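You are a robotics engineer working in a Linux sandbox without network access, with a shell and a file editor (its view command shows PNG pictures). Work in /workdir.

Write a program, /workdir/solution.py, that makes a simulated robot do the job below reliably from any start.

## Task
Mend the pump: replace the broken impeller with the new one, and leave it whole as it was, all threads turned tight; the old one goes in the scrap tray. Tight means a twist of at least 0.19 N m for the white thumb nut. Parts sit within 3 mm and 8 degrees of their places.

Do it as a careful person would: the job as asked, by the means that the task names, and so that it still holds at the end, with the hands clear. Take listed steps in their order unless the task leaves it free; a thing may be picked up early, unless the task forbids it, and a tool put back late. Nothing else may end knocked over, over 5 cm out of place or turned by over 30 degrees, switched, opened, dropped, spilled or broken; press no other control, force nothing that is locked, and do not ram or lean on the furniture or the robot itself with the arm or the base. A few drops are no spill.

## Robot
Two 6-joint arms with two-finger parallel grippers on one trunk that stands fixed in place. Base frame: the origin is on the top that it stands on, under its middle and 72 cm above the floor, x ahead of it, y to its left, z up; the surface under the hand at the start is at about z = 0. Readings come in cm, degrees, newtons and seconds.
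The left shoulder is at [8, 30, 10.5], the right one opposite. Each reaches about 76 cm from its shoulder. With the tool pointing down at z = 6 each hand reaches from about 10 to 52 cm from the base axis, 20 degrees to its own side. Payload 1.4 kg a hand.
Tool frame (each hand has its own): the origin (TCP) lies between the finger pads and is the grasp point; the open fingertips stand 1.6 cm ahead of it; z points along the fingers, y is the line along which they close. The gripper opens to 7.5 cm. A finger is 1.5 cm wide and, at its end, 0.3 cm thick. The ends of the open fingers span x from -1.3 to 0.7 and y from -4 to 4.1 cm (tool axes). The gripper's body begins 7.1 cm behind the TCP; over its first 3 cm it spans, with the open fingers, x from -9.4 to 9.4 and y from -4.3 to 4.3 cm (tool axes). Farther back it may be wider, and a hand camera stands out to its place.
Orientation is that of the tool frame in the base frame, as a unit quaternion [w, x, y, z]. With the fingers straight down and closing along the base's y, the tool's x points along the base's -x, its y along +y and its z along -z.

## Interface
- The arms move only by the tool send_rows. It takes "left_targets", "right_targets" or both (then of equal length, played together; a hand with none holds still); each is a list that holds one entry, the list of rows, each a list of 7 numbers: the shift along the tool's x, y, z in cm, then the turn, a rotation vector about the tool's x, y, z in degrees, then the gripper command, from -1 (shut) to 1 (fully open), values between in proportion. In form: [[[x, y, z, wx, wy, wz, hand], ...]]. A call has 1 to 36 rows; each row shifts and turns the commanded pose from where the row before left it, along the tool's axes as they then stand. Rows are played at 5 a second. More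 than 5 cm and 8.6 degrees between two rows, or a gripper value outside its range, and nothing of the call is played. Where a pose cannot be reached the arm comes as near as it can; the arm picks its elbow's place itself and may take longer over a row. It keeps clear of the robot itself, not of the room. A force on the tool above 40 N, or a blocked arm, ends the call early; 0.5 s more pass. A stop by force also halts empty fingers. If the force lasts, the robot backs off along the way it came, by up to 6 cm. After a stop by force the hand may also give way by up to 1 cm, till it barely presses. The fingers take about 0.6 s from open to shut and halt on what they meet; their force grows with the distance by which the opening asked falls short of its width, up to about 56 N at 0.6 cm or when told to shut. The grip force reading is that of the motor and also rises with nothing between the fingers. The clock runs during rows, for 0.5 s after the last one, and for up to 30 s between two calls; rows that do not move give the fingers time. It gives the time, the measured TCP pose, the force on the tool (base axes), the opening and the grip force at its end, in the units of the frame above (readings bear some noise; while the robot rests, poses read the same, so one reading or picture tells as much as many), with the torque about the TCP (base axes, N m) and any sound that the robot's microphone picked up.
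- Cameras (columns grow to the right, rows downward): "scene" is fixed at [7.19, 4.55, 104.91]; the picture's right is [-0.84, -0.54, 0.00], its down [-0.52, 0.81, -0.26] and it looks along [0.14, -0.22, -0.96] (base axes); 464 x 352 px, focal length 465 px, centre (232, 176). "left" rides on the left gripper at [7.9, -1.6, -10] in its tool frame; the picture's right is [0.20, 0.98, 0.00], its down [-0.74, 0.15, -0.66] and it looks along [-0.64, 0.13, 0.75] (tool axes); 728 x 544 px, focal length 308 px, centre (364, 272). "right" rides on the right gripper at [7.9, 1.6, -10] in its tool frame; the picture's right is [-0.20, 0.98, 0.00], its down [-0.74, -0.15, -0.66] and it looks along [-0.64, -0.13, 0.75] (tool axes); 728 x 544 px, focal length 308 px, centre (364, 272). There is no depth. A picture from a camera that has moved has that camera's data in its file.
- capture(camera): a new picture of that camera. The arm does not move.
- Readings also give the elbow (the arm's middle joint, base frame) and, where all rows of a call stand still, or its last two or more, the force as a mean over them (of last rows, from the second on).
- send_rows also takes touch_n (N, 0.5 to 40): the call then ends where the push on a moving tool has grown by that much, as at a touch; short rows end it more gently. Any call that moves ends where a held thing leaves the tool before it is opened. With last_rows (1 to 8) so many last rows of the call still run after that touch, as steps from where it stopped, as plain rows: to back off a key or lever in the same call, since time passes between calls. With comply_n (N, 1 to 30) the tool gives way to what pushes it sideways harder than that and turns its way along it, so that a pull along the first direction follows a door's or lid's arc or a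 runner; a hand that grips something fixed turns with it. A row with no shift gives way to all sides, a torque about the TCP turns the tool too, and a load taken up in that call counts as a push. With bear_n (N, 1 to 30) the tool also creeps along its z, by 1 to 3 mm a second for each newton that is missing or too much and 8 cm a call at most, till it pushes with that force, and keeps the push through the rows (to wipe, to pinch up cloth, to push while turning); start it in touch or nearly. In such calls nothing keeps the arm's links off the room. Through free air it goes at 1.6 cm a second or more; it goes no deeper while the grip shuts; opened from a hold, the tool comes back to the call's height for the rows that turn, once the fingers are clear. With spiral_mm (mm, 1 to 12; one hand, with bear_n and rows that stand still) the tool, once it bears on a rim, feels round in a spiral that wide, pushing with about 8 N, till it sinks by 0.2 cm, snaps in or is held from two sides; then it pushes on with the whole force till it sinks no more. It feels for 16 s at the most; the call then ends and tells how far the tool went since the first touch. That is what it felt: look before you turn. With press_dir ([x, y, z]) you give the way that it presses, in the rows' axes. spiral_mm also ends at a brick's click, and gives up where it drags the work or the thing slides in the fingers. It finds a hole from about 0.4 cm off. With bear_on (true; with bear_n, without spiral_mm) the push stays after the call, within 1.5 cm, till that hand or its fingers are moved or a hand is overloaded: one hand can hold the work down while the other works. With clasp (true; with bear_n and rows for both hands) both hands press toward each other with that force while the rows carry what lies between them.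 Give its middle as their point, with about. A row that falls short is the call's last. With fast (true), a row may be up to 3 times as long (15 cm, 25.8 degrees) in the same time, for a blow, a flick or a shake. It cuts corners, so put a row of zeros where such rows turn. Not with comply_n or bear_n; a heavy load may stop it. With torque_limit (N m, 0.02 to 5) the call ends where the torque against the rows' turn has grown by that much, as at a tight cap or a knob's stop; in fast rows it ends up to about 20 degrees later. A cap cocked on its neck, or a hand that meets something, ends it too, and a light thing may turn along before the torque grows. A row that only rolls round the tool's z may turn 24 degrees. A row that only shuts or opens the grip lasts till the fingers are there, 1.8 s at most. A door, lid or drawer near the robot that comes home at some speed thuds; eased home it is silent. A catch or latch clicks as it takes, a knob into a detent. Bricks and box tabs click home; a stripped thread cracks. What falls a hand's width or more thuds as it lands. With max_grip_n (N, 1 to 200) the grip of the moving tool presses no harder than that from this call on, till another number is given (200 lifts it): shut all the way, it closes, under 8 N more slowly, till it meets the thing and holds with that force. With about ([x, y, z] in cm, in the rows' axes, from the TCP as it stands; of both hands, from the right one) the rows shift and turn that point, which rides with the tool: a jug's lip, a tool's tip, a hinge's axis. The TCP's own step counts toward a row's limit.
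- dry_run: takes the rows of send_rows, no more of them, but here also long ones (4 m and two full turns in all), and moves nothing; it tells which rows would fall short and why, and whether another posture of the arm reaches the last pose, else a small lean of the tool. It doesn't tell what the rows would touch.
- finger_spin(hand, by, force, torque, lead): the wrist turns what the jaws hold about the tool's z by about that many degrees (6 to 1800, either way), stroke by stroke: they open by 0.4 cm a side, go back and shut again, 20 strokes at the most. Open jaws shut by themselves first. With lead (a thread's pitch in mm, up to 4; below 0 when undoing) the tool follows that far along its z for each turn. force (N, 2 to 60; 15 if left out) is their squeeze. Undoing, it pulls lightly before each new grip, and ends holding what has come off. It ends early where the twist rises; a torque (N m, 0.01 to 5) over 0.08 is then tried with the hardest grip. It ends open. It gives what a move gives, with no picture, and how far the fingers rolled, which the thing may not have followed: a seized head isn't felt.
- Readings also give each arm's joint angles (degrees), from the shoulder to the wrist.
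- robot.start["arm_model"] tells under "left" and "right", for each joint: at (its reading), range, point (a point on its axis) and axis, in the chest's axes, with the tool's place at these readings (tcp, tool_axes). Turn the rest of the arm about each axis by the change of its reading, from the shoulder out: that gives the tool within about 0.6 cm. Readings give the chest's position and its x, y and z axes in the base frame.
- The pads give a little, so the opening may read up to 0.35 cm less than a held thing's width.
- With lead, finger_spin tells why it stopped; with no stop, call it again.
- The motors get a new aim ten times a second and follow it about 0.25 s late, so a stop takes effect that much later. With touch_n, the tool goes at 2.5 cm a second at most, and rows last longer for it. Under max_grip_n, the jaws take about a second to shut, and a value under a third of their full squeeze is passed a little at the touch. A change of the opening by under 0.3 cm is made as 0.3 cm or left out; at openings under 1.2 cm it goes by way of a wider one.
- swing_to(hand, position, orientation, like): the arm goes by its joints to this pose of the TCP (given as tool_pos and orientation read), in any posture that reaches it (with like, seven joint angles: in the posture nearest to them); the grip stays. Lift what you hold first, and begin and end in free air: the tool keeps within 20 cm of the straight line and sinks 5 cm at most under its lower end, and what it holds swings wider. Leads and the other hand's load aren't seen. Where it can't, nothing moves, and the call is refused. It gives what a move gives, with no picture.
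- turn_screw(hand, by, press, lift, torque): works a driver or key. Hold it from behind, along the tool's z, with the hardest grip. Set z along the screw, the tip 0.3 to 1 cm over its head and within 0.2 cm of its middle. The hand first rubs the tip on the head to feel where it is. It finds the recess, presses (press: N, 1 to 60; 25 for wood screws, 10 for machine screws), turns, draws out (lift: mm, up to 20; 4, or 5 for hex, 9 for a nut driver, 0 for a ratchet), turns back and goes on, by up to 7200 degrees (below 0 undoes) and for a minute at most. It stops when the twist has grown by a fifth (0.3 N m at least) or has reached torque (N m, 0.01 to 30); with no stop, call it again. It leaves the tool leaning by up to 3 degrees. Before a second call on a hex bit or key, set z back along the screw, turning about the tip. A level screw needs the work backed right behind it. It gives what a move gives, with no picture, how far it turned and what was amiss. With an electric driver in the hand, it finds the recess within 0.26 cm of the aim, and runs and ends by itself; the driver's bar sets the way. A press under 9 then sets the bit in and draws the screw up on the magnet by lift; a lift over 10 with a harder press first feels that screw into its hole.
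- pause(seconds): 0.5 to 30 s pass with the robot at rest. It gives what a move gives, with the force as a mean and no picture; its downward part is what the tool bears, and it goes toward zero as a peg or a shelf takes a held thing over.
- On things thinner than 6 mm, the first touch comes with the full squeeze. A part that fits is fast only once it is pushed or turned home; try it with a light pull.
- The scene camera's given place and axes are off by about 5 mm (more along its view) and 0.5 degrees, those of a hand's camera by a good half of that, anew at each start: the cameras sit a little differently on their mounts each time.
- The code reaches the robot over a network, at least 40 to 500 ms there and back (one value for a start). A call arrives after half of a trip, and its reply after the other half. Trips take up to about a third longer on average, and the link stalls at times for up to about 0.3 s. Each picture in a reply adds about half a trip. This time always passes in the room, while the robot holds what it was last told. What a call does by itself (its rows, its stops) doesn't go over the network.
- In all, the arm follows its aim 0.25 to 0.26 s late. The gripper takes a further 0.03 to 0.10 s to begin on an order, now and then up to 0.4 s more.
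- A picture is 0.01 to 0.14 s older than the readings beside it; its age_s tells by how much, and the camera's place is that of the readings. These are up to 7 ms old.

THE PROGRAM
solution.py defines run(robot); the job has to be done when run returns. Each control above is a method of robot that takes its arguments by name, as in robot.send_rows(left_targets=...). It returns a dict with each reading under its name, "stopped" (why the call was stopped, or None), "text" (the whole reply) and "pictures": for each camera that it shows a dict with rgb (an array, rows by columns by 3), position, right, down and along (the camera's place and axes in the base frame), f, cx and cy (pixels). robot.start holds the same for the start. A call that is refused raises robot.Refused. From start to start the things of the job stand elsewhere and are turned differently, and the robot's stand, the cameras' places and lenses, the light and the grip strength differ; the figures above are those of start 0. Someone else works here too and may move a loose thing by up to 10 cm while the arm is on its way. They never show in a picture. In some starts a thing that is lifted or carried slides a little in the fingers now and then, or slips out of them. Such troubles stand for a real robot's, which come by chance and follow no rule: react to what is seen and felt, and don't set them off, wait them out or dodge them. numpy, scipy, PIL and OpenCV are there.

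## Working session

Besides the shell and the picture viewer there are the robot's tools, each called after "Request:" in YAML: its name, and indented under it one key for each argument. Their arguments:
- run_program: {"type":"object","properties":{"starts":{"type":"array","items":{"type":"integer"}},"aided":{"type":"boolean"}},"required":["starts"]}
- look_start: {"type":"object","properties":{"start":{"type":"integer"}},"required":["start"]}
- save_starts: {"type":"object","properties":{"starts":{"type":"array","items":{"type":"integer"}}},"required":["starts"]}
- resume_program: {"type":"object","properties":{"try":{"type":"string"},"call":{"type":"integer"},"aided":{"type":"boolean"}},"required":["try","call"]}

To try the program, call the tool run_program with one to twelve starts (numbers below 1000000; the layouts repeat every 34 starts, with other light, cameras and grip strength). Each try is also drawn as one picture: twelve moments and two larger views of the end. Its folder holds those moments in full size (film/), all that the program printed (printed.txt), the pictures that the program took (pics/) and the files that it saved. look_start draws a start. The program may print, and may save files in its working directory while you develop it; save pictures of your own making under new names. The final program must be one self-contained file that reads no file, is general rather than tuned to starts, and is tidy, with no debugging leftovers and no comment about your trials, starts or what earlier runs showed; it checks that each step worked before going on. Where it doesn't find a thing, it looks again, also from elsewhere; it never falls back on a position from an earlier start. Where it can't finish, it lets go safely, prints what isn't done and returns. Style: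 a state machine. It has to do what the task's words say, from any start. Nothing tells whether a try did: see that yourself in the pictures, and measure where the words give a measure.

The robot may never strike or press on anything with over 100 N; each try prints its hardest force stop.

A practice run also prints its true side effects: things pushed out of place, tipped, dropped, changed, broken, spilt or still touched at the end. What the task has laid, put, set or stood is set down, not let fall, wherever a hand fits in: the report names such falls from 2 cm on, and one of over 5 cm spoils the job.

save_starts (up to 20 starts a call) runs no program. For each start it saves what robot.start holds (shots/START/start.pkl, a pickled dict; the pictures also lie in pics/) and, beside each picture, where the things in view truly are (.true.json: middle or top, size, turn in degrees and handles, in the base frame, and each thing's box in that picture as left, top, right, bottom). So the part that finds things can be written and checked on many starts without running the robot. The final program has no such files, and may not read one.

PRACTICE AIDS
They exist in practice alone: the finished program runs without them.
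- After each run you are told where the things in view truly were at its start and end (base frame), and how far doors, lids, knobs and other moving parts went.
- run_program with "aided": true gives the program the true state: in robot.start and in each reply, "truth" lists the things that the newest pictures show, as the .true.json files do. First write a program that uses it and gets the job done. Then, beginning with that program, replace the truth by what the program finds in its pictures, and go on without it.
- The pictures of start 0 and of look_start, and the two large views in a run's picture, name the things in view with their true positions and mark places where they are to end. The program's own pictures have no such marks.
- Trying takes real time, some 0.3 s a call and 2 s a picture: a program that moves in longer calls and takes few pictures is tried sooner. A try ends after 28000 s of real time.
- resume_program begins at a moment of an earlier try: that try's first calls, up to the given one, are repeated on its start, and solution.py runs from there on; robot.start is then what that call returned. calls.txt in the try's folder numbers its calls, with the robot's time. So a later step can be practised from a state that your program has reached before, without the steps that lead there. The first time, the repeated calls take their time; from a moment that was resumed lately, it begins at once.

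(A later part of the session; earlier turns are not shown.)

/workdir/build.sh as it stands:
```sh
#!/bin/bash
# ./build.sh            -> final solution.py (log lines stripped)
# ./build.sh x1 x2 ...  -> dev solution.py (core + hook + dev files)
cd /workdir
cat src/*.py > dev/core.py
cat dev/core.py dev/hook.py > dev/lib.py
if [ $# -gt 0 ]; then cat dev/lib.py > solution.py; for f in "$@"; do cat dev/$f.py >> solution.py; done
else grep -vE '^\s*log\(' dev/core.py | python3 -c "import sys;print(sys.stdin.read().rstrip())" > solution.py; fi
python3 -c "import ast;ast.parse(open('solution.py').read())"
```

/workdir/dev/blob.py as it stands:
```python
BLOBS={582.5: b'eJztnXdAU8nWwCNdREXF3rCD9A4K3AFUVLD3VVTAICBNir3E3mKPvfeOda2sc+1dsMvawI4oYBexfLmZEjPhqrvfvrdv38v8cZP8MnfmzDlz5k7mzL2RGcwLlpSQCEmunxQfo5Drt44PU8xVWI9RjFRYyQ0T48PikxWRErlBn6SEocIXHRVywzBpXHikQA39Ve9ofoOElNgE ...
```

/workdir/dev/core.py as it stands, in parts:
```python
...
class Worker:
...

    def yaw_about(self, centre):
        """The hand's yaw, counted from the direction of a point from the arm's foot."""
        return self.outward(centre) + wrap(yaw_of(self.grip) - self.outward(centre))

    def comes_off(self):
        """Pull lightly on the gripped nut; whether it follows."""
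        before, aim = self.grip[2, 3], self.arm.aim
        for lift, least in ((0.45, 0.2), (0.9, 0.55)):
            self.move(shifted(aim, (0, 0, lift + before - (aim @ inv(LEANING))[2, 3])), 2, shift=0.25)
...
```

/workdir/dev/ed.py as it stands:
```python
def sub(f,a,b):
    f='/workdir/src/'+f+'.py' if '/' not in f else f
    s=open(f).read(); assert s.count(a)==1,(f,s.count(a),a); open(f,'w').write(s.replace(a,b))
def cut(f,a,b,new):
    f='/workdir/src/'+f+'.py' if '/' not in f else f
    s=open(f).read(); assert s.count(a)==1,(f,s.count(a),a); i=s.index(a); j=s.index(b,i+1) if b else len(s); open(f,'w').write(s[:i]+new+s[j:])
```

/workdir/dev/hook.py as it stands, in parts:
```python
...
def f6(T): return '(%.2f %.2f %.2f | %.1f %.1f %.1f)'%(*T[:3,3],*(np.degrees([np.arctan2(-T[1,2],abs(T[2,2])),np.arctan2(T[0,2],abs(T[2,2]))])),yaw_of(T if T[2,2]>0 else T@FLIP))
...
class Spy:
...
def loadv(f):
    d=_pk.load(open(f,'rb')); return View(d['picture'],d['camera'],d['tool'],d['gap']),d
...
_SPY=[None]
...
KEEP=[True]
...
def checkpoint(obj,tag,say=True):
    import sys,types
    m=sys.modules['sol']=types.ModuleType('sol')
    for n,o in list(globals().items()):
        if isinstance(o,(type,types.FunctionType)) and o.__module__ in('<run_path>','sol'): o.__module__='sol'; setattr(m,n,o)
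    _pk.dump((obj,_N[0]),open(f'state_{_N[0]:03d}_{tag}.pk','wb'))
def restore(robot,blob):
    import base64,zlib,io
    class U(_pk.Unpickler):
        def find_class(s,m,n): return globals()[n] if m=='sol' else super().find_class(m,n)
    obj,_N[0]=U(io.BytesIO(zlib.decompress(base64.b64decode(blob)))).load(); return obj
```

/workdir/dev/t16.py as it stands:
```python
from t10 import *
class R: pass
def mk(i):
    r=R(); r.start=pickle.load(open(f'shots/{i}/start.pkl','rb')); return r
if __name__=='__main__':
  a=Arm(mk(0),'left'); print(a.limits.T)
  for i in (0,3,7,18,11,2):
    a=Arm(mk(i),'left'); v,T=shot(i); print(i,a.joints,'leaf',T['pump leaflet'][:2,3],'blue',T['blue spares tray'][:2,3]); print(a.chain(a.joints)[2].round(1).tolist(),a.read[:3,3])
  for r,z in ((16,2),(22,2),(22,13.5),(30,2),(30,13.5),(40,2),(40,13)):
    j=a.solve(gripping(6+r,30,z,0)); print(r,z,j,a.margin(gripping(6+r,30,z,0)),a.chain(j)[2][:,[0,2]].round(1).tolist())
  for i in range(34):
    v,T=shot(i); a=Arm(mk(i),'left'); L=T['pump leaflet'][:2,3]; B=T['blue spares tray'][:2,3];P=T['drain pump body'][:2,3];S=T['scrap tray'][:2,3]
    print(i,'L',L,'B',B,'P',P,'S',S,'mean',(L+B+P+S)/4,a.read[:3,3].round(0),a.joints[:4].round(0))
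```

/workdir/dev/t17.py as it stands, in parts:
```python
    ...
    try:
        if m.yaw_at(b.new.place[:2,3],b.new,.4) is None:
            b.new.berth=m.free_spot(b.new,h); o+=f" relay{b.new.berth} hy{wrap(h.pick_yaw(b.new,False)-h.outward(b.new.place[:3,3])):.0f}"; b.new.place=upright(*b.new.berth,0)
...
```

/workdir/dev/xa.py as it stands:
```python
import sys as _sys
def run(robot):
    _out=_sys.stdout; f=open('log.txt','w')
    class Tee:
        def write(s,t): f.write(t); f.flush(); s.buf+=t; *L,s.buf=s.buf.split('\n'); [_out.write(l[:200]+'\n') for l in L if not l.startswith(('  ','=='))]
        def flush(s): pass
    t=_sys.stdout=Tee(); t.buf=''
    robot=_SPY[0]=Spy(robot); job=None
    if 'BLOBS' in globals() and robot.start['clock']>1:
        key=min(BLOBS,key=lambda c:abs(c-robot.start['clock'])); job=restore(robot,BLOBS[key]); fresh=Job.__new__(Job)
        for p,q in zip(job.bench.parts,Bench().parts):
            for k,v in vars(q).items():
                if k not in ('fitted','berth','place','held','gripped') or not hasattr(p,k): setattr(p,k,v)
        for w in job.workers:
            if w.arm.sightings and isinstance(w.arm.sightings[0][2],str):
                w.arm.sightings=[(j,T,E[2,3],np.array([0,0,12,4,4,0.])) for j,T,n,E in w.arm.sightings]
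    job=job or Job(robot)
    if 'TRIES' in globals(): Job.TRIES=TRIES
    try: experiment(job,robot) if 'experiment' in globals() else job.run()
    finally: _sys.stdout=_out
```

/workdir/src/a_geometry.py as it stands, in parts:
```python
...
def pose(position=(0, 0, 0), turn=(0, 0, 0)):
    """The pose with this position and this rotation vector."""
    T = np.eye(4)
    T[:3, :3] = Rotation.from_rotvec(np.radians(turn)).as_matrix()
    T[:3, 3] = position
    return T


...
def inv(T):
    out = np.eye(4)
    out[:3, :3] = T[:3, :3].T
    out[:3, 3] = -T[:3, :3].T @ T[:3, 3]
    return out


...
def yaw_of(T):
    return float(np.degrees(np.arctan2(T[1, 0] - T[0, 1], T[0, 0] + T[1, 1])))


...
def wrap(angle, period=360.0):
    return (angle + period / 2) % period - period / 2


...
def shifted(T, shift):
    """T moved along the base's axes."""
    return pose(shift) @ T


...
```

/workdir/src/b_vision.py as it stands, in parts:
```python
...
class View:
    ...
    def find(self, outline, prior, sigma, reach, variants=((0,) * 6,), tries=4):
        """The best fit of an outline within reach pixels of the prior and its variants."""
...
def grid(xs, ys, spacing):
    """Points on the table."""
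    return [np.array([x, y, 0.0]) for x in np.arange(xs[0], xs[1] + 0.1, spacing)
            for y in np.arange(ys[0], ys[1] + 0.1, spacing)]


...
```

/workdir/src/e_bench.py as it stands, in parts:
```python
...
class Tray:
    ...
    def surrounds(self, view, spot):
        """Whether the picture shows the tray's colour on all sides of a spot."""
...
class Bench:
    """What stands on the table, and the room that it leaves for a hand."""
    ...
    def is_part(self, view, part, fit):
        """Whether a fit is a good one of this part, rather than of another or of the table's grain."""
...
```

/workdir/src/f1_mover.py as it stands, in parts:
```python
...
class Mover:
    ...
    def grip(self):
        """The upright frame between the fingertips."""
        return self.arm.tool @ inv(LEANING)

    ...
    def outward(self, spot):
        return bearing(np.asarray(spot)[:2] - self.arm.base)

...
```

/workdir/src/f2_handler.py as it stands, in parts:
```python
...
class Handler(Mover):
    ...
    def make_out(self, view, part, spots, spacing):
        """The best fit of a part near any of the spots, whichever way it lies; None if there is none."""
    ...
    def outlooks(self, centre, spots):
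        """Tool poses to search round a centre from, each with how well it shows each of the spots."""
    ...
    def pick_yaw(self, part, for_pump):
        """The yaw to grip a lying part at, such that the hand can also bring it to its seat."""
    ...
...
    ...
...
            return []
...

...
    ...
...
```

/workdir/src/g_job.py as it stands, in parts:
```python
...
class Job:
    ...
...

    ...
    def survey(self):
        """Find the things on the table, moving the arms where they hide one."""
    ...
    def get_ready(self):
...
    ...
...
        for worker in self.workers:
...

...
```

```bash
                whole = np.all([view.shows(spots + (*polar(2, angle), 0.5)) for angle in range(0, 360, 90)], 0)
                yield tool, (whole & ~hidden) * np.interp(np.linalg.norm(spots - view.eye, axis=1), (25, 38), (1, 0))

    def search(self, part):
        """Look for a lost part from one place after another, the likeliest first; whether it was found."""
        arm, bench, centre = self.arm, self.bench, part.spot
        spots = [spot for spot in grid((0, 52), (-62, 62), 4) if apply(inv(bench.leaflet), spot)[0] < 0]
        spots += [apply(bench.pump, (*spot, 0)) for spot in (*STUDS, (0, 0))]
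        spots = np.array([(*spot[:2], bench.floor(spot)) for spot in spots])
        odds = 1 / (1 + (np.linalg.norm(spots[:, :2] - centre, axis=1) / 8) ** 3)
        outlooks = list(self.outlooks(centre, spots))
        arm.go(7.5)
        for _ in range(min(7, len(outlooks))):
            tool, seen = max(outlooks, key=lambda outlook: odds @ outlook[1])
            self.travel(tool)
            view = arm.look()
            fit = self.make_out(view, part, spots[seen > 0], 4)
            log("search", view, fit)
            if fit:
                part.place, part.lost = fit.place, False
                return True
            odds *= 1 - 0.9 * seen
        return False

    # ---- picking up

    def snags(self, tool, part):
        """How many points of the open hand would come close to other things than the part."""
        return self.bench.snags(apply(tool, np.vstack([finger_points(part.width + 2.6), self.bench.HAND])), part)

    def pick_yaw(self, part, for_pump):
        """The yaw to grip a lying part at, such that the hand can also bring it to its seat."""
        spot, seat = part.spot, self.bench.pump @ part.seat
        low, high = self.heights_at(spot, part)
        for_pump = for_pump and tilt_of(part.place) < 30
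        options = []
        for roll in range(-100, 101, 10):
            yaw = self.outward(spot) + roll
            there = wrap(yaw + yaw_of(seat) - yaw_of(part.place) - self.outward(seat[:3, 3]), part.period)
            cost = roll ** 2 + for_pump * there ** 2 + 1e4 * self.snags(gripping(*spot, low, yaw), part)
            options.append((cost, yaw, self.outward(seat[:3, 3]) + there))
        at_seat = (seat[2, 3] + part.hold, self.bench.ceiling + part.hold)
        for _, yaw, there in sorted(options):
            if self.can_reach(spot, (low, high), yaw) and (not for_pump or self.can_reach(seat[:2, 3], at_seat, there)):
                return yaw
        raise Trouble(f"the {part.name} is out of reach")

    def approach(self, part, for_pump):
        """Bring the open fingers over a part, and see how it lies; gives the hand's yaw."""
        self.arm.go(part.width + 2.6)
        for _ in range(4):
            spot, tilt, yaw = part.spot, tilt_of(part.place), self.pick_yaw(part, for_pump)
            hover = part.height + (1.8 if self.arm.sightings else 4)
            self.travel(gripping(*spot, self.bench.floor(spot) + hover, yaw))
            self.see_part(part)
            if norm(part.spot - spot) < 2.5 and abs(tilt_of(part.place) - tilt) < 20:
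                return yaw
        raise Trouble(f"the {part.name} does not stay in its place")

    def shut_on(self, part, place):
        """Shut the fingers on a part that lies at this pose."""
        arm = self.arm
        arm.go(0.0, 2)
        log("shut", arm)
        if abs(arm.gap - part.width) > 0.35:
            raise Trouble(f"the fingers did not get the {part.name}")
        part.held = inv(arm.tool) @ place
        part.held[1, 3] -= apply(part.held, (0, 0, part.hold + 0.6))[1]
        part.place, part.fitted, part.fallen, part.gripped, self.load = None, False, False, part.held, part

    def pick_up(self, part, for_pump=True):
        """Take a part up from where it lies, upright."""
        for _ in range(5):
            yaw = self.approach(part, for_pump)
            if tilt_of(part.place) < 30:
                break
            self.turn_over(part)
        else:
            raise Trouble(f"the {part.name} does not stand up")
        self.glide(part.grasp(yaw, part.height + 1.2 - part.hold), 1, part.grasp(yaw, 0.6), 3, shift=1)
        self.see_part(part)
        if tilt_of(part.place) > 30:
            raise Trouble(f"the {part.name} has fallen over")
        self.arm.settle(part.grasp(yaw), 0.12, 1.0)
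        self.shut_on(part, part.place)
        self.glide(shifted(self.arm.aim, (0, 0, 1.5)), 1, shift=0.75)

    def leans(self, spot, yaw, part):
        """The leans at which the hand can take or leave a small part at this spot and yaw."""
        low, high = self.heights_at(spot, part)
        if not self.can_reach(spot, (low + 3, high), yaw):
            return []
        return [lean for lean in range(-38, 43, 5) if self.can_reach(spot, (low, low + 3), yaw, lean)
                and not self.snags(gripping(*spot, low + 0.2, yaw, lean), part)]

    def turn_over(self, part):
        """Take up a small part that has fallen over, tip it as far upright as the wrist allows, and set it down."""
        arm, berth = self.arm, self.free_spot(part)
        if tilt_of(part.place) < 150:
            yaws = bearing(part.place[:2, 2]) + np.array([0, 180])
        else:
            yaws = self.outward(part.spot) + np.array(self.ROLLS)
        takes = [(yaw, lean) for yaw in yaws for lean in self.leans(part.spot, yaw, part)]
        facing = max((self.outward(berth) + roll for roll in (70, -70, 90, -90, 50, -50, 0)),
                     key=lambda yaw: len(self.leans(berth, yaw, part)))
        options = [(tilt_of(leaning(last) @ inv(gripping(0, 0, 0, yaw, lean)) @ part.place) + 0.05 * abs(lean - 15),
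                    yaw, lean, last) for (yaw, lean), last in product(takes, self.leans(berth, facing, part))]
        if not options:
            raise Trouble(f"the fingers do not get at the {part.name}")
        _, yaw, lean, last = min(options)
        log("turn over", (min(options), berth, facing))
        floor = self.bench.floor(part.spot)
        self.travel(gripping(*part.spot, floor + 3.5, yaw))
        self.see_part(part)
        x, y, z = apply(part.place, part.outline.middle)
        z = max(z - 0.6, floor + 0.3)
        self.glide(gripping(x, y, floor + 3.2, yaw, lean), 1, gripping(x, y, z + 0.3, yaw, lean), 2, shift=1)
        arm.settle(gripping(x, y, z, yaw, lean), 0.12, 1.0)
        self.shut_on(part, part.place)
        self.glide(shifted(arm.aim, (0, 0, 2.5)), 1, shift=1)
        self.travel(gripping(*berth, 3.5, facing), 1)
        self.glide(gripping(*berth, 3.2, facing, last), 1, gripping(*berth, 2.0, facing, last), 2, shift=1)
        self.let_down(0.0)
        part.fallen, part.period = True, 30
        arm.go(part.width + 2.6)

    # ---- setting down

    def free_spot(self, part, other=None):
        """Keep a clear spot on the table for a part, that this arm and the other one, if any, can reach."""
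        bench, workers = self.bench, [self, other] if other else [self]
        pump = bench.pump[:2, 3]

        def suits(spot):
            return (norm(spot - pump) > 13 and bench.elbow_room(spot, part) > part.radius + 0.5
                    and all(worker.reaches(spot, part) for worker in workers))

        def merit(spot):
            room = min(bench.elbow_room(spot, part) - max(part.radius, 2.5), 3.0)
            return room - 0.05 * norm(spot - pump) - 0.04 * max(abs(norm(spot - w.arm.base) - 31) for w in workers)

        if part.berth is None or not suits(part.berth):
            spots = [spot[:2] for spot in grid((12, 47), (-46, 46), 1.5)]
            spots = [s for s in spots if norm(s - pump) > 14 and all(20 < norm(s - w.arm.base) < 48 for w in workers)]
            part.berth = next(filter(suits, sorted(spots, key=merit, reverse=True)), None)
        if part.berth is None:
            raise Trouble(f"there is no room to lay down the {part.name}")
        return part.berth

    def hold_over(self, spot):
        """Carry the load over a spot; gives a picture from there."""
        part = self.load
        yaw = self.best_yaw(spot, self.heights_at(spot, part))
        if yaw is None:
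            raise Trouble(f"the place for the {part.name} is out of reach")
        self.travel(gripping(*spot, self.bench.floor(spot) + part.height + self.hang - part.hold + 1.0, yaw), 3)
        view = self.arm.look()
        self.see_load(view)
        return view

    def let_down(self, floor):
        """Lower the load till it touches the floor, let go and lift the hand."""
        part, arm = self.load, self.arm
        for _ in range(3):
            foot = part.lowest(arm.tool @ part.held) - floor
            stop = self.move(shifted(arm.aim, (0, 0, -max(foot, 0) - 0.8)), 2, shift=0.15, touch_n=6)
            log("touch", arm)
            if stop and part.lowest(arm.tool @ part.held) < floor + 0.7:
                break
        part.place, self.load = levelled(arm.tool @ part.held, part.outline.middle[2]), None
        part.place[2, 3] = np.clip(part.place[2, 3], floor - 0.25, floor + 0.25)
        arm.go(part.width + 1.6, 1, shifted(arm.aim, (0, 0, part.height - part.hold + 1.2)), 4, shift=1.5)

    def set_down(self, spot):
        """Stand the load, which is held over this spot, on it, and see that it is there."""
        part, arm, floor = self.load, self.arm, self.bench.floor(spot)
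        facing = yaw_of(arm.tool @ part.held)
        tools = (upright(*spot, floor, facing + roll) @ inv(part.held) for roll in self.ROLLS)
        level = next(filter(self.is_free, tools), None)
        if level is None:
            part.fallen = True
        else:
            self.glide(shifted(level, (0, 0, 1.2)), 1, shift=1)
        self.let_down(floor)
        self.see_part(part)

    def lay_down(self, other=None):
        """Set the load down on the table, where this arm and the other one, if any, can reach it."""
        spot = self.free_spot(self.load, other)
        self.hold_over(spot)
        self.set_down(spot)


E
cat > src/f3_fitter.py <<'E'
# ---------------------------------------------------------------- work on the pump

class Fitter(Handler):
    """It also takes the parts off the pump and fits them on again."""

    THREAD = 6 * 360  # degrees from a nut's seat to the end of its stud
    PITCH = 0.1
    TIGHT = 0.40      # N m as read; the wrist's own friction is about 0.07 of it

    def back_off(self):
        """Take the hand straight up from where a step has failed. A part that sticks in the pump is left there."""
        arm, part = self.arm, self.load
        arm.command = arm.read.copy()
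        if not part:
            arm.go(min(arm.gap + 1.5, 7.5))
        rise = self.bench.passing_height(self.grip[:2, 3]) + self.hang - self.grip[2, 3]
        if rise > 0 and self.move(shifted(arm.tool, (0, 0, rise)), 2, shift=0.5, touch_n=20) and part:
            if norm((arm.tool @ part.held - self.bench.pump @ part.seat)[:3, 3]) < part.entry + 0.3:
                self.leave_in_pump()

    # ---- the cover, the cap and the impellers

    def take_out(self, part):
        """Draw a part straight up out of the pump."""
        arm, bench = self.arm, self.bench
        z, clear = part.seat[2, 3] + part.hold, 13.0 + part.hold
        yaw = self.best_yaw(bench.pump[:2, 3], (z, clear))
        if yaw is None:
            raise Trouble(f"the {part.name} is out of reach")
        arm.go(part.width + 2.0)
        self.come_over((0, 0), bench.ceiling, yaw)
        self.glide(gripping(*bench.pump[:2, 3], z + 1, yaw), 3, shift=1.5)
        self.see_pump()
        x, y, floor = bench.pump[:3, 3]
        arm.settle(gripping(x, y, floor + z + part.proud, yaw), 0.12, 1.0)
        self.shut_on(part, shifted(bench.pump @ part.seat, (0, 0, part.proud)))
        z, part.proud = z + part.proud, 0.0
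        self.move(gripping(x, y, floor + z + 1.2, yaw), 2, shift=0.2)
        log("drawn", arm)
        if self.grip[2, 3] < floor + z + 0.7:
            self.leave_in_pump()
            raise Trouble(f"the {part.name} does not come out")
        self.glide(gripping(x, y, floor + clear, yaw), 3, shift=0.6)
        self.see_load(arm.look())

    def come_over(self, point, z, yaw):
        """Bring the empty hand over a point of the pump, as a picture from there shows it."""
        for _ in range(3):
            spot = apply(self.bench.pump, (*point[:2], 0))[:2]
            self.travel(gripping(*spot, z, yaw))
            self.see_pump(learn=True)
            if norm(apply(self.bench.pump, (*point[:2], 0))[:2] - spot) < 1.0:
                return
        raise Moved("the pump does not stay in its place")

    def over(self, goal, height):
        """The tool pose that holds the load this high over a pose in the pump."""
        return shifted(self.bench.pump @ goal, (0, 0, height)) @ inv(self.load.held)

    def height_over(self, goal):
        return float((self.arm.tool @ self.load.held - self.bench.pump @ goal)[2, 3])

    def bring(self):
        """Carry the load over its seat; gives the nearest pose in the pump in which it fits."""
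        part, bench = self.load, self.bench
        seat = bench.pump @ part.seat
        facing = yaw_of(gripping(0, 0, 0, self.outward(seat[:3, 3])) @ part.held) - yaw_of(seat)
        goals = [part.seat @ upright(0, 0, 0, facing + wrap(-facing, part.period) + k * part.period)
                 for k in (0, -1, 1, -2, 2, -3, 3)]
        top = bench.ceiling - part.seat[2, 3]
        goal = next((g for g in goals if self.is_free(self.over(g, 0)) and self.is_free(self.over(g, top))), goals[0])
        outside = [tool for tool in self.best_route(self.over(goal, top))
                   if norm((tool @ part.held - bench.pump)[:2, 3]) > part.radius + 7]
        if outside and not part.small:
            self.travel(outside[-1], 2)
            self.check_load()
        self.travel(self.over(goal, top))
        self.see_pump(self.check_load(), learn=True)
        return goal

    def line_up(self, goal):
        """Hold the load just over its stud or shaft, by pictures that show both."""
        arm, height = self.arm, self.load.entry + 0.35
        self.glide(self.over(goal, height + 0.5), 2, shift=1.5)
        for _ in range(4):
            arm.settle(self.over(goal, height))
            self.see_pump(self.check_load())
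            log("lined", (offset(self.bench.pump @ goal, arm.tool @ self.load.held), arm.reply["clock"]))
            if norm((self.over(goal, height) - arm.tool)[:2, 3]) < 0.1:
                break

    def press(self, goal, force, seconds, **options):
        """Push the load straight down; gives its height over the goal."""
        down = self.arm.tool[:3, :3].T @ (0, 0, -1)
        self.move(int(5 * seconds), bear_n=force, press_dir=[round(float(v), 3) for v in down], **options)
        log("press", self.arm)
        log("height", round(self.height_over(goal), 2))
        return self.height_over(goal)

    def enter(self, goal):
        """Bring the load down onto its stud or shaft, feeling round for it if need be; whether it went on."""
        entry = self.load.entry
        self.line_up(goal)
        if self.press(goal, 5, 1.4) > entry - 0.1:
            self.press(goal, 8, 1, spiral_mm=4)
        if self.height_over(goal) < entry - 0.1:
            return True
        self.move(shifted(self.arm.aim, (0, 0, 0.9)), 2, shift=0.3)
        return False

    def fit_in(self, push):
        """Put the load on its shaft or studs and push it home."""
        part = self.load
        goal = self.bring()
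        if not any(self.enter(goal) for _ in range(3)):
            raise Trouble(f"the {part.name} does not go on")
        if self.press(goal, push, 1.5 + 0.6 * self.height_over(goal)) > 0.35:
            self.press(goal, min(push + 6, 30), 1, spiral_mm=2)
        if self.height_over(goal) > 0.5:
            raise Trouble(f"the {part.name} does not go home")
        self.leave_in_pump()

    def leave_in_pump(self):
        part, arm = self.load, self.arm
        part.fitted, part.berth, self.load = True, None, None
        arm.command = arm.read.copy()
        arm.go(part.width + 1.6, 1, shifted(arm.aim, (0, 0, part.height - part.hold + 0.8)), 4, shift=1.5)

    def is_home(self, part):
        """See from over a fitted part how far it stands proud of its seat."""
        view = self.arm.look()
        self.see_pump(view)
        seat, steps = self.bench.pump @ part.seat, spread_over(z=np.arange(-0.2, part.entry + 0.4, 0.1))
        fit = view.find(part.outline, seat, (0.05, 0.05, 1, 1, 1, 3), 0, steps)
        log("seated", view, fit)
        log("proud", offset(seat, fit.place))
        part.proud = max(offset(seat, fit.place)[2], 0.0) if fit.score > 0.4 else 0.0
        return fit.score > 0.4 and part.proud < 0.2

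    # ---- the thumb nuts

    def stud(self, nut):
        """The point at which the fingertips hold a nut on its stud."""
        rise = self.PITCH * np.clip(nut.undone, 0, self.THREAD) / 360
        return apply(self.bench.pump @ nut.seat, (0, 0, nut.hold + rise))

    def swing(self, nut):
        """The least, middle and greatest yaw at which the hand can turn a nut on its stud."""
        centre = self.stud(nut)
        middle = self.best_yaw(centre, (8.7, 13.8))
        if middle is None:
            raise Trouble(f"{nut.name} is out of reach")
        ends = []
        for way in (-10, 10):
            yaw = middle
            while abs(yaw + way - self.outward(centre)) < 101 and self.can_reach(centre, (8.7, 10.6), yaw + way):
                yaw += way
            ends.append(yaw)
        if ends[1] - ends[0] < 30:
            raise Trouble(f"there is no room to turn {nut.name}")
        return ends[0], middle, ends[1]

    def arc(self, centre, z, yaw, rate, start=None):
        """Tool poses round an upright line to this height and yaw, from the hand's own or the start's."""
        out = self.outward(centre)
        start = start or (self.grip[2, 3], out + wrap(yaw_of(self.grip) - out))
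        count = int(np.ceil(abs(yaw - start[1]) / rate + 1e-6))
        return [gripping(*centre[:2], *step) for step in np.linspace(start, (z, yaw), count + 1)[1:]]

    def stroke(self, nut, start, end, look=False, rate=14, **options):
        """Turn the open hand to the yaw start, grip the nut and turn it to the yaw end; gives why it stopped."""
        centre = self.stud(nut)
        ready = [3.9, *self.arc(centre, centre[2], start, 22), 2]
        if look:
            self.glide(*ready, 2, turn=24)
            self.see_pump()
            centre = self.stud(nut)
            ready = [gripping(*centre, start)]
        rise = self.PITCH * (end - start) / 360
        turning = [*self.arc(centre, centre[2] + rise, end, rate, (centre[2], start)), 1]
        if options:
            self.glide(*ready, 0.0, turn=24)
            stop = self.move(*turning, turn=rate + 0.4, **options)
        else:
            stop = self.glide(*ready, 0.0, *turning, turn=24)
        log("stroke", self.arm)
        if abs(self.arm.gap - nut.width) > 0.35:
            raise Trouble(f"the fingers did not get {nut.name}")
        nut.undone += end - start + wrap(yaw_of(self.grip) - end, 480)
        return stop

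    def comes_off(self):
        """Pull lightly on the gripped nut; whether it follows."""
        before, aim = self.grip[2, 3], self.arm.aim
        for lift, least in ((0.45, 0.2), (0.9, 0.55)):
            self.move(shifted(aim, (0, 0, lift + before - (aim @ inv(LEANING))[2, 3])), 2, shift=0.25)
            log("pull", self.arm)
            if self.grip[2, 3] - before < least:
                self.move(aim)
                return False
        return True

    def reach_down_to(self, nut, middle, yaw):
        """Bring the open fingers round a nut on its stud, at this yaw."""
        self.arm.go(4.0)
        self.come_over(nut.seat[:2, 3], 12.5, middle)
        centre = self.stud(nut)
        self.glide(*self.arc(centre, 10.8, yaw, 20), 2, turn=24)
        self.glide(gripping(*centre, yaw), 1, shift=1)

    def unscrew(self, nut):
        """Turn a nut off its stud and lift it."""
        low, middle, high = self.swing(nut)
        self.reach_down_to(nut, middle, low)
        for count in range(int(1.5 * self.THREAD / (high - low))):
            self.stroke(nut, low, high, look=count % 4 == 1)
            if nut.undone > self.THREAD - 280 and self.comes_off():
                break
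        else:
            raise Trouble(f"{nut.name} does not come off")
        nut.fitted, nut.undone, self.load = False, self.THREAD, nut
        nut.held = nut.gripped = inv(LEANING) @ upright(0, 0, -nut.hold)
        centre, z = self.stud(nut), self.grip[2, 3] + 0.5
        self.glide(gripping(*centre[:2], z, high), *self.arc(centre, 13.8, middle, 14, (z, high)), 1, turn=24)

    def start_thread(self):
        """Set the nut in the hand on its stud and turn it till it holds."""
        nut, arm = self.load, self.arm
        low, middle, high = self.swing(nut)
        start, end = min(middle + 60, high), max(middle - 60, low)
        self.bring()
        for _ in range(4):
            self.glide(*self.arc(self.stud(nut), 10.8, start, 14), 2, turn=24)
            if not self.enter(nut.seat @ upright(0, 0, 0, yaw_of(arm.tool @ nut.held) - yaw_of(self.bench.pump))):
                continue
            axis = pose((arm.tool @ nut.held)[:3, 3])
            turns = [upright(0, 0, self.PITCH * angle / 360 - 0.1, angle)
                     for angle in np.linspace(0, end - start, int((start - end) / 12) + 1)]
            self.move(*(axis @ turn @ inv(axis) @ arm.aim for turn in turns), 1, turn=24)
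            log("started", arm)
            if not self.comes_off():
                nut.fitted, nut.berth, nut.undone, self.load = True, None, self.THREAD + end - start, None
                return
        raise Trouble(f"{nut.name} does not take its thread")

    def run_down(self, nut):
        """Turn a started nut till it bears on the cover."""
        low, _, high = self.swing(nut)
        for count in range(int(1.5 * self.THREAD / (high - low))):
            rate = 8 if nut.undone - (high - low) < 320 else 14
            if self.stroke(nut, high, low, count % 4 == 0, rate, torque_limit=0.25):
                log("undone", round(nut.undone))
                return
        raise Trouble(f"{nut.name} does not come to its seat")

    def tighten(self, nut):
        """Turn a seated nut on in small steps till the wrist feels it tight."""
        arm = self.arm
        low, middle, high = self.swing(nut)
        start = min(max(middle + 20, low + 70), high)
        self.stroke(nut, start, start - 4, rate=4)
        centre = self.stud(nut)
        for yaw in np.arange(start - 8, low - 1, -3.0):
            self.move(gripping(*centre, yaw), 1)
            log("twist", arm)
            if arm.torque[2] > self.TIGHT:
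                break
        else:
            raise Trouble(f"{nut.name} does not get tight")
        arm.go(4.0, 1, gripping(*centre[:2], centre[2] + 2.2, yaw), 4, shift=1.5)


E
cat > src/g_job.py <<'E'
# ---------------------------------------------------------------- the job, as a state machine

class Job:
    """Each state is a method that does one step, checks it and gives the next state.

    When a step fails, the recovery states bring hands and parts into order and then take it up again.
    """

    TRIES = 7

    def __init__(self, robot):
        self.robot, self.bench = robot, Bench()
        self.workers = [Fitter(Arm(robot, side), self.bench) for side in ("right", "left")]
        self.main, self.helper = self.workers
        self.main.other, self.helper.other = self.helper, self.main
        self.done = set()           # the parts that are where they are to end
        self.surveyed = False       # whether the pump and the trays are known to be where they were seen
        self.state = self.survey
        self.step = self.fetch_spare  # the state of the job itself that is due
        self.failures = 0

    def run(self):
        while self.state:
            log("STATE", self)
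            try:
                working = self.state == self.step
                self.state = self.state()
                if working:
                    self.step, self.failures = self.state, 0
            except (Trouble, self.robot.Refused) as trouble:
                print(f"{self.state.__name__}: {trouble}")
                self.surveyed &= not isinstance(trouble, Moved)
                self.failures += 1
                self.state = self.back_off if self.failures < self.TRIES else self.give_up

    def use(self, worker):
        """Make way for an arm."""
        worker.other.park()
        worker.check_camera()
        return worker

    def fetch(self, part, worker, for_pump=True):
        """Have an arm pick a part up; if it lies beyond that arm's reach, the other sets it nearer."""
        self.bring_near(part, worker)
        self.use(worker).pick_up(part, for_pump)

    def bring_near(self, part, worker):
        if not worker.reaches(part.spot, part):
            self.use(worker.other).pick_up(part, for_pump=False)
            worker.other.lay_down(worker)

    # ---- getting ready

    def survey(self):
        """Find the things on the table, moving the arms where they hide one."""
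        bench = self.bench
        missing = [bench.find_pump, bench.find_leaflet, bench.scrap.find, bench.spares.find]
        for inward in (None, 0, 30, 60):
            for worker in self.workers:
                if inward is not None and (worker.arm.side == "right" or bench.shelf is not None):
                    worker.stand_by(worker.high_pose(inward))
            for camera in ("scene",) if inward is None else ("scene", "left", "right"):
                view = View(self.robot.capture(camera=camera)["pictures"][camera])
                missing = [find for find in missing if not find(view)]
                if not missing:
                    return self.get_ready
        raise Moved("the pump, the leaflet or a tray is not to be seen")

    def get_ready(self):
        """Give the pump to the nearer arm, and calibrate that arm on it."""
        bench = self.bench
        self.main, self.helper = sorted(self.workers, key=lambda w: norm(bench.pump[:2, 3] - w.arm.base))
        self.main.park()
        from_afar = bench.pump
        self.use(self.main).calibrate()
        shift = (*(bench.pump - from_afar)[:2, 3], 0)
        bench.leaflet = shifted(bench.leaflet, shift)
        for tray in (bench.scrap, bench.spares):
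            tray.place = shifted(tray.place, shift)
        if bench.new.gripped is None:
            bench.new.place = bench.spares.place @ pose((0, 0, Tray.FLOOR))
        self.surveyed = True
        return self.put_in_order

    def scrap_spot(self, worker):
        """A spot in the scrap tray that this arm reaches, or None."""
        centre = self.bench.scrap.place[:2, 3]
        spots = (centre - polar(nearer, worker.outward(centre)) for nearer in (0, 2))
        return next((spot for spot in spots if worker.reaches(spot, self.bench.old)), None)

    def fetch_spare(self):
        """Get the new impeller within the main arm's reach, and plan where the other parts will lie."""
        bench = self.bench
        self.bring_near(bench.new, self.main)
        self.use(self.main)
        if self.scrap_spot(self.main) is None:
            self.main.free_spot(bench.old, self.helper)
        for part in (bench.cover, *bench.nuts, bench.cap):
            self.main.free_spot(part)
            log("berth", part.berth)
        return self.take_off_nut

    # ---- taking the pump apart

    def take_off_nut(self):
        nut = next((nut for nut in self.bench.nuts if nut.fitted), None)
        if nut is None:
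            return self.take_off_cover
        self.use(self.main).unscrew(nut)
        self.main.lay_down()
        return self.take_off_nut

    def lay_aside(self, part, other=None):
        if part.fitted:
            self.use(self.main).take_out(part)
            self.main.lay_down(other)

    def take_off_cover(self):
        self.lay_aside(self.bench.cover)
        return self.take_off_cap

    def take_off_cap(self):
        self.lay_aside(self.bench.cap)
        return self.scrap_old_impeller

    def scrap_old_impeller(self):
        old, tray = self.bench.old, self.bench.scrap
        worker = next((w for w in (self.main, self.helper) if self.scrap_spot(w) is not None), None)
        if worker is None:
            raise Moved("the scrap tray is out of reach")
        if worker is self.helper:
            self.lay_aside(old, self.helper)
        if old.fitted:
            self.use(worker).take_out(old)
        elif not tray.holds(old):
            self.fetch(old, worker, for_pump=False)
        if worker.load:
            spot = self.scrap_spot(worker)
            if not tray.surrounds(worker.hold_over(spot), spot):
                raise Moved("the scrap tray is not where it was")
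            worker.set_down(spot)
        if not tray.holds(old):
            raise Trouble("the old impeller is not in the scrap tray")
        self.done.add(old)
        return self.fit_new_impeller

    # ---- putting it together

    def put_on(self, part, push):
        if part.fitted:
            self.use(self.main).take_out(part)
            self.main.lay_down()
        self.fetch(part, self.main)
        self.main.fit_in(push)
        if not self.main.is_home(part):
            raise Trouble(f"the {part.name} is not home")
        self.done.add(part)

    def fit_new_impeller(self):
        self.put_on(self.bench.new, 8)
        return self.fit_cap

    def fit_cap(self):
        self.put_on(self.bench.cap, 28)
        return self.fit_cover

    def fit_cover(self):
        self.put_on(self.bench.cover, 8)
        return self.screw_on_nut

    def screw_on_nut(self):
        nut = next((nut for nut in self.bench.nuts if nut not in self.done), None)
        if nut is None:
            return self.stand_clear
        main = self.use(self.main)
        if nut.fitted and self.failures > 2:
            main.unscrew(nut)
            main.lay_down()
        if nut.fitted:
            main.reach_down_to(nut, *main.swing(nut)[1:])
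        else:
            self.fetch(nut, main)
            main.start_thread()
        main.run_down(nut)
        main.tighten(nut)
        if not main.is_home(nut) and nut.undone > 300:
            raise Trouble(f"{nut.name} is not home")
        self.done.add(nut)
        return self.screw_on_nut

    def stand_clear(self):
        for worker in self.workers:
            worker.park()
        print("The pump is mended.")

    # ---- when a step has failed

    def back_off(self):
        for worker in self.workers:
            if worker.arm.mount is not None and not worker.parked:
                worker.back_off()
        return self.put_in_order if self.surveyed else self.survey

    def put_in_order(self):
        """Empty the hands, find any lost part, and take it out of the way if it lies on the pump or in a tray."""
        bench = self.bench
        for worker in self.workers:
            if worker.load:
                self.use(worker).lay_down()
        for part in bench.parts:
            if part.lost:
                workers = sorted(self.workers, key=lambda w: w.parked)
                if not any(self.use(worker).search(part) for worker in workers):
                    raise Trouble(f"the {part.name} is not to be found")
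            tray = {bench.old: bench.scrap, bench.new: bench.spares}.get(part)
            if part.fallen and part.place is not None and bench.floor(part.spot) > 0 and not (tray and tray.holds(part)):
                self.fetch(part, self.main, for_pump=False)
                self.main.lay_down()
        return self.step

    def give_up(self):
        """Set down what the hands hold, take them away and say what is left to do."""
        for worker in self.workers:
            if worker.arm.mount is None:
                continue
            with suppress(Trouble, self.robot.Refused):
                if worker.load:
                    worker.back_off()
                if worker.load:
                    worker.lay_down()
            with suppress(Trouble, self.robot.Refused):
                if worker.load:
                    worker.let_down(self.bench.floor(worker.grip[:2, 3]))
                worker.back_off()
                worker.park()
        left = [part.name for part in self.bench.parts if part not in self.done]
        print(f"Stopped at {self.step.__name__}. Not done: {', '.join(left) or 'taking the hands away'}.")


def run(robot):
    Job(robot).run()
E
cat > /tmp/e2.py <<'E'
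import sys; sys.path.insert(0,'dev')
from ed import *
sub('a_geometry','from functools import cached_property\n','from contextlib import suppress\nfrom functools import cached_property\nfrom itertools import product\n')
cut('b_vision','    def hunt(','def grid(','''    def locate(self, outline, prior, least, turns=(0,)):
        """Fit a level thing near its prior pose; the search widens while the fit scores under least."""
        fit = self.find(outline, prior, (1, 1, 0.3, 1.5, 1.5, 4), 14, spread_over(yaw=turns), 6)
        for reach, heights, tilts in ((60, (-0.6, 0, 0.6), (-1.5, 1.5)),
                                      (130, np.linspace(-1.4, 1.4, 5), (-4.5, -1.5, 1.5, 4.5))):
            if fit.score < least:
                steps = spread_over(heights, tilts, turns if len(turns) > 1 else (-4, 0, 4))
                fit = best_of([fit, self.find(outline, prior, (3, 3, heights[-1], 5, 5, 5), reach, steps, 10)])
        return fit

    def hunt(self, outline, spots, spacing, attitudes, sigma, tries, alike=12):
        """Fits anywhere near the spots, in any of the attitudes and no more than alike in one place; the best first."""
        guesses = [shifted(attitude, spot) for spot in spots for attitude in attitudes]
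        reach = min(0.6 * spacing * self.f / min(norm(self.eye - spot) for spot in spots), 60)
        starts, middles = [], np.zeros((0, 3))
        for start in self.candidates(outline, guesses, reach, 0.4 * len(outline.points)):
            middle = apply(start, outline.middle)
            if len(starts) < tries and (np.linalg.norm(middles - middle, axis=1) < 1.5).sum() < alike:
                starts, middles = starts + [start], np.vstack([middles, middle])
        return sorted((self.refine(outline, start, start, sigma) for start in starts), key=lambda fit: -fit.support)


''')
cut('e_bench','    def attitudes(','    def grasp(','''    def attitudes(self, tilt):
        """The poses in which it lies on a floor at this tilt, with its middle over the origin."""
        yaws = range(0, 360, 20) if 0 < tilt < 180 else yaw_of(self.place) + np.array(self.yaws)
        places = [turn @ pose(turn=(0, tilt, 0)) @ pose(-self.outline.middle) for turn in turned(yaws)]
        return [shifted(place, (0, 0, -self.lowest(place))) for place in places]

''')
sub('e_bench','''        self.fitted = True
''','''        self.leeway = (1, 1, 0.05, 0.3, 0.3, 10) if self.small else (1, 1, 0.3, 1.5, 1.5, 5)  # for fits on a floor
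        self.fitted = True
        self.proud = 0.0      # how far it was seen to stand over its seat
''')
sub('e_bench','''    def surrounds(''','''    def holds(self, part):
        """Whether the part lies flat in the tray."""
        return outside_box(self.place, (*part.spot, 0), 4.5, 4.5) < 0 and tilt_of(part.place) < 10

    def surrounds(''')
sub('e_bench','for x in np.linspace(-9.4, 3, 5) for y in (-4.5, 0, 4.5)]','for x in np.linspace(-9.4, 3, 7) for y in np.linspace(-4.5, 4.5, 5)]')
sub('e_bench','(8, -13)) for y in (-3.7, 0, 3.7)]','(8, -13)) for y in (-3.7, -1.2, 1.2, 3.7)]')
cut('dev/hook.py',"        key=min(BLOBS","    job=job or Job","""        key=min(BLOBS,key=lambda c:abs(c-robot.start['clock'])); job=restore(robot,BLOBS[key]); B=Bench()
        for p,q in zip(job.bench.parts,B.parts):
            for k,v in vars(q).items():
                if k not in ('fitted','berth','place','held','gripped','lost','fallen','undone','proud','period') or not hasattr(p,k): setattr(p,k,v)
        for p,q in ((job.bench.scrap,B.scrap),(job.bench.spares,B.spares)): p.height,p.outline=q.height,q.outline
        if not hasattr(job,'step'):
            job.step,job.surveyed,job.done=job.state,True,set(job.tight); job.main.parked,job.helper.parked=False,True
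            for n in job.bench.nuts: n.undone=0 if n.fitted else 2160
        for w in job.workers:
            if w.arm.sightings and isinstance(w.arm.sightings[0][2],str):
                w.arm.sightings=[(j,T,E[2,3],np.array([0,0,12,4,4,0.])) for j,T,n,E in w.arm.sightings]
""")
sub('dev/hook.py',"return globals()[n] if m=='sol'","return globals()[{'Worker':'Fitter'}.get(n,n)] if m=='sol'")
E
python3 /tmp/e2.py && ./build.sh one xa && sed -i 's/m.yaw_at(b.new.place\[:2,3\],b.new,.4) is None/not m.reaches(b.new.spot,b.new)/' dev/t17.py && python3 dev/t17.py | cut -c1-170; cat dev/t10.py | head -30
```

```text
from pfit import *
import pickle,json
def shot(i):
    s=pickle.load(open(f'shots/{i}/start.pkl','rb')); T={t['name']:t for c in ('left','right','scene') for t in json.load(open(f'shots/{i}/pics/000_{c}.true.json'))['things'] if 'centre' in t}
    return View(s['pictures']['scene']),{n:upright(*t['centre'][:2],0,t['yaw']) for n,t in T.items()}
if __name__=='__main__':
  S=[shot(i) for i in (2,8,17,26,3,30,0,11,7)]
  def leaf(x0,x1,z0,z1,w):
    s=Outline(10.).line('bottom',(x0,-w,z0),(x0,w,z0),60).line('top',(x1,-w,z1),(x1,w,z1),40)
    for y in (-w,w): s.line('side',(x0,y,z0),(x1,y,z1),40)
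    return s
  it=[(v,T['pump leaflet']@upright(0,0,0,90)@upright(-9.65,0,0)) for v,T in S]
  ims=[draw(v,[(leaf(0,14,0.2,26.5,21),T)],2)[:520,:900] for v,T in it[:4]]
  save('/tmp/m.png',np.vstack([np.hstack(ims[:2]),np.hstack(ims[2:])]))Traceback (most recent call last):
  File "/tmp/e2.py", line 46, in <module>
    cut('dev/hook.py',"        key=min(BLOBS","    job=job or Job","""        key=min(BLOBS,key=lambda c:abs(c-robot.start['clock'])); job=restore(robot,BLOBS[key]); B=Bench()
    ~~~^^^^^^^^^^^^^^^^^^^^^^^^^^^^^^^^^^^^^^^^^^^^^^^^^^^^^^^^^^^^^^^^^^^^^^^^^^^^^^^^^^^^^^^^^^^^^^^^^^^^^^^^^^^^^^^^^^^^^^^^^^^^^^^^^^^^^^^^^^^^^^^^^^^^^^^^^^^^^^^^^^^^^^^^
            for p,q in zip(job.bench.parts,B.parts):
            ^^^^^^^^^^^^^^^^^^^^^^^^^^^^^^^^^^^^^^^^
    ...<8 lines>...
                    w.arm.sightings=[(j,T,E[2,3],np.array([0,0,12,4,4,0.])) for j,T,n,E in w.arm.sightings]
                    ^^^^^^^^^^^^^^^^^^^^^^^^^^^^^^^^^^^^^^^^^^^^^^^^^^^^^^^^^^^^^^^^^^^^^^^^^^^^^^^^^^^^^^^
    """)
    ^^^^
  File "/workdir/dev/ed.py", line 6, in cut
    s=open(f).read(); assert s.count(a)==1,(f,s.count(a),a); i=s.index(a); j=s.index(b,i+1) if b else len(s); open(f,'w').write(s[:i]+new+s[j:])
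                             ^^^^^^^^^^^^^
AssertionError: ('dev/hook.py', 0, '        key=min(BLOBS')
```

```bash
cd /workdir && grep -n "BLOBS" dev/hook.py | cut -c1-120; tail -22 dev/hook.py | cut -c1-150
```

```text
def log(tag,x=None,fit=None,shape=None):
    if isinstance(x,View):
        print(f"  #{_N[0]} see {tag} {fit.score:.2f} n={fit.count} {f6(fit.place)} | {tshort(near=fit.place[:3,3])}" if fit else f"  #{_N[0]} pic {tag
        if KEEP[0]: keep(x,tag.replace(' ','_'),P=fit.place if fit else None)
    elif isinstance(x,Arm):
        r=x.reply; G=x.tool@inv(LEANING); C=x.aim@inv(LEANING)
        ex={k:v for k,v in r.items() if not k.startswith(_STD)}
        print(f"  #{_N[0]} t={r['clock']} {tag} {f6(G)} lag={C[:3,3]-G[:3,3]} F={x.force} Tz={x.torque[2]} gap={x.gap} {(r['stopped'] or '')[:70]} {ex
    elif type(x).__name__=='Job':
        print(f"== {x.state.__name__} #{_N[0]} t={x.main.arm.reply['clock']}"); checkpoint(x,x.state.__name__,False)
    else: print(f"  #{_N[0]} {tag}",'' if x is None else x)
def checkpoint(obj,tag,say=True):
    import sys,types
    m=sys.modules['sol']=types.ModuleType('sol')
    for n,o in list(globals().items()):
        if isinstance(o,(type,types.FunctionType)) and o.__module__ in('<run_path>','sol'): o.__module__='sol'; setattr(m,n,o)
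    _pk.dump((obj,_N[0]),open(f'state_{_N[0]:03d}_{tag}.pk','wb'))
def restore(robot,blob):
    import base64,zlib,io
    class U(_pk.Unpickler):
        def find_class(s,m,n): return globals()[n] if m=='sol' else super().find_class(m,n)
    obj,_N[0]=U(io.BytesIO(zlib.decompress(base64.b64decode(blob)))).load(); return obj
```

```bash
cd /workdir && cat > /tmp/e3.py <<'E'
import sys; sys.path.insert(0,'dev')
from ed import *
cut('dev/xa.py',"        key=min(BLOBS","    job=job or Job","""        key=min(BLOBS,key=lambda c:abs(c-robot.start['clock'])); job=restore(robot,BLOBS[key]); B=Bench()
        for p,q in zip(job.bench.parts,B.parts):
            for k,v in vars(q).items():
                if k not in ('fitted','berth','place','held','gripped','lost','fallen','undone','proud','period') or not hasattr(p,k): setattr(p,k,v)
        for p,q in ((job.bench.scrap,B.scrap),(job.bench.spares,B.spares)): p.height,p.outline=q.height,q.outline
        if not hasattr(job,'step'):
            job.step,job.surveyed,job.done=job.state,True,set(job.tight); job.main.parked,job.helper.parked=False,True
            for n in job.bench.nuts: n.undone=0 if n.fitted else 2160
        for w in job.workers:
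            if w.arm.sightings and isinstance(w.arm.sightings[0][2],str):
                w.arm.sightings=[(j,T,E[2,3],np.array([0,0,12,4,4,0.])) for j,T,n,E in w.arm.sightings]
""")
sub('dev/hook.py',"return globals()[n] if m=='sol'","return globals()[{'Worker':'Fitter'}.get(n,n)] if m=='sol'")
cut('f3_fitter','    def arc(','        count = int(np.ceil(abs(yaw','''    def yaw_about(self, centre):
        """The hand's yaw, counted from the direction of a point from the arm's foot."""
        return self.outward(centre) + wrap(yaw_of(self.grip) - self.outward(centre))

    def arc(self, centre, z, yaw, rate, start=None):
        """Tool poses round an upright line to this height and yaw, from the hand's own or the start's."""
        start = start or (self.grip[2, 3], self.yaw_about(centre))
''')
sub('f3_fitter','nut.undone += end - start + wrap(yaw_of(self.grip) - end, 480)','nut.undone += self.yaw_about(centre) - start')
E
python3 /tmp/e3.py && ./build.sh one xa && sed -i 's/m.yaw_at(b.new.place\[:2,3\],b.new,.4) is None/not m.reaches(b.new.spot,b.new)/' dev/t17.py && python3 dev/t17.py | cut -c1-170 | awk 'NR%3==0 || /TROUB/'
cat > dev/exp.py <<'E'
def tip(w,part):
    w.approach(part,False); m=pose(part.outline.middle)
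    part.place=part.place@m@pose(turn=(0,180,0))@inv(m)
    w.see_part=lambda p:None
    try: w.turn_over(part)
    finally: del w.see_part
def lose(job,part,dx,dy):
    part.place=shifted(part.place,(dx,dy,0)); part.lost=part.fallen=True; job.put_in_order()
def experiment(job,robot):
    b,w=job.bench,job.main
    def t1(): tip(w,b.nuts[0]); lose(job,b.nuts[0],6,-5); job.fetch(b.nuts[0],w); w.lay_down()
    def t2(): tip(w,b.cap); lose(job,b.cap,-6,5); job.fetch(b.cap,w); w.lay_down()
    def t3(): tip(w,b.nuts[2]); tip(w,b.nuts[2]); lose(job,b.nuts[2],-3,3); job.fetch(b.nuts[2],w); w.lay_down()
    def t4(): tip(w,b.cap); tip(w,b.cap); lose(job,b.cap,3,3); job.fetch(b.cap,w); w.lay_down()
    def t5(): lose(job,b.new,-4,8); lose(job,b.cover,-4,8); lose(job,b.old,4,4)
    def t6(): job.survey(); job.get_ready()
    for t in (t1,t2,t3,t4,t5,t6):
        print('==',t.__name__); checkpoint(job,t.__name__)
        try: t()
        except Trouble as e:
            print(t.__name__,'TROUBLE',e)
            try: job.back_off(); w.load and w.lay_down()
            except Trouble as e: print('  again',e)
            for p in b.parts: p.lost=False
    checkpoint(job,'end')
E
./build.sh blob exp xa
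```

```text
2 left shelf[25. 43.] az5 oldrelay[30.   0.5] [ 25.  -21.9] [31.5 14. ] [ 13.5 -13. ] [28.5 -8.5] [36. 26.] [39.   3.5] swings [180, 160, 120] 1.2s
5 right shelf[26. 33.] az-20 relay[31.5 -1. ] hy0 [ 36. -13.] [13.5  9.5] [ 37.5 -25. ] [31.5  8. ] [ 25.5 -17.5] swings [200, 140, 200] 1.0s
8 left shelf[26. 53.] az20 [40.5 12.5] [24.  5.] [36. 29.] [16.5  6.5] [31.5  3.5] swings [180, 180, 180] 1.2s
11 right shelf[24. 22.] az-50 relay[12. -4.] hy0 [ 36.  -29.5] [ 37.5 -17.5] [ 39. -10.] [34.5 -1. ] [42.  -2.5] swings [200, 90, 200] 1.0s
14 right shelf[25. 33.] az-20 relay[15.  5.] hy0 [ 40.5 -19. ] [39.  -5.5] [ 36. -31.] [39.  2.] [33.  8.] swings [200, 200, 200] 1.4s
17 left shelf[27. 53.] az20 [16.5  8. ] [37.5 33.5] [28.5  5. ] [43.5 30.5] [36.  2.] swings [180, 180, 180] 1.2s
20 right shelf[24. 28.] az-35 relay[12.   6.5] hy0 [ 34.5 -19. ] [37.5 -7. ] [34.5 -1. ] [ 36. -31.] [ 36.  -38.5] swings [200, 200, 200] 1.3s
23 right shelf[26. 29.] az-30 relay[12.  2.] hy0 [34.5  2. ] [ 34.5 -17.5] [ 39.  -11.5] [ 37.5 -25. ] [ 42. -19.] swings [200, 200, 200] 0.9s
26 left shelf[21. 47.] az10 [33. 20.] [19.5  0.5] [27.  5.] [12.  -2.5] [33.  8.] swings [180, 180, 180] 1.2s
29 right shelf[26. 33.] az-20 relay[34.5  0.5] hy-30 [ 37.5 -17.5] [12.  8.] [40.5 -5.5] [31.5  9.5] [ 42.  -29.5] swings [200, 200, 200] 1.2s
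32 right shelf[26. 23.] az-45 relay[31.5 -2.5] hy0 [ 34.5 -20.5] [37.5 -8.5] [ 36.  -32.5] [40.5 -1. ] [36.  5.] swings [200, 60, 180] 1.1s
```

```bash
cd /workdir && cat > dev/t22.py <<'E'
from t16 import *
import glob,time,base64,zlib,lib
def job_of(f,i):
    r=mk(i); lib._SPY[0]=Spy(r); job=restore(r,base64.b64encode(zlib.compress(open(f,'rb').read()))); B=Bench()
    for p,q in zip(job.bench.parts,B.parts):
        for k,v in vars(q).items():
            if k not in ('fitted','berth','place','held','gripped','lost','fallen','undone','proud','period') or not hasattr(p,k): setattr(p,k,v)
    for p,q in ((job.bench.scrap,B.scrap),(job.bench.spares,B.spares)): p.height,p.outline=q.height,q.outline
    return job
KEEP[0]=False
if __name__=='__main__':
    job=job_of('runs/018_start7/state_219_fit_cap.pk',7); b,w=job.bench,job.main
    for f in ('v222_cap','v224_cap'):
        v,d=loadv(f'runs/018_start7/{f}.pkl'); t=time.time()
        fit=v.find(b.cap.outline,b.cap.place,b.cap.leeway,50); print(f,fit.score,fit.support,fit.count,f6(fit.place),b.is_part(v,b.cap,fit),time.time()-t)
        fit=w.make_out(v,b.cap,[np.array([*b.cap.spot,0])],6); print(fit.score,f6(fit.place),time.time()-t)
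    t=time.time(); spots=np.array(grid((0,52),(-62,62),4)); o=list(w.outlooks(b.cap.spot,spots)); print(len(o),time.time()-t,max(s.sum() for _,s in o))
    print(w.pick_yaw(b.cap,True),w.leans(b.cap.spot,w.outward(b.cap.spot)+70,b.cap),time.time()-t)
    for run in (2,7,8,18):
        for f in sorted(glob.glob(f'runs/017_start{run}/v*load.pkl')):
            v,d=loadv(f); P=d['P']
            if abs(P[2,3]-2.8)<0.8:
                print(f,f6(P),b.scrap.surrounds(v,P[:2,3]))
E
python3 dev/t22.py
```

```text
Traceback (most recent call last):
  File "/workdir/dev/t22.py", line 12, in <module>
    job=job_of('runs/018_start7/state_219_fit_cap.pk',7); b,w=job.bench,job.main
  File "/workdir/dev/t22.py", line 4, in job_of
    r=mk(i); lib._SPY[0]=Spy(r); job=restore(r,base64.b64encode(zlib.compress(open(f,'rb').read()))); B=Bench()
                         ~~~^^^
  File "/workdir/dev/lib.py", line 1936, in __init__
    def __init__(s,r): s._r=r; s.start=r.start; s.Refused=r.Refused; s.truth=r.start.get('truth')
                                                          ^^^^^^^^^
AttributeError: 'R' object has no attribute 'Refused'
```

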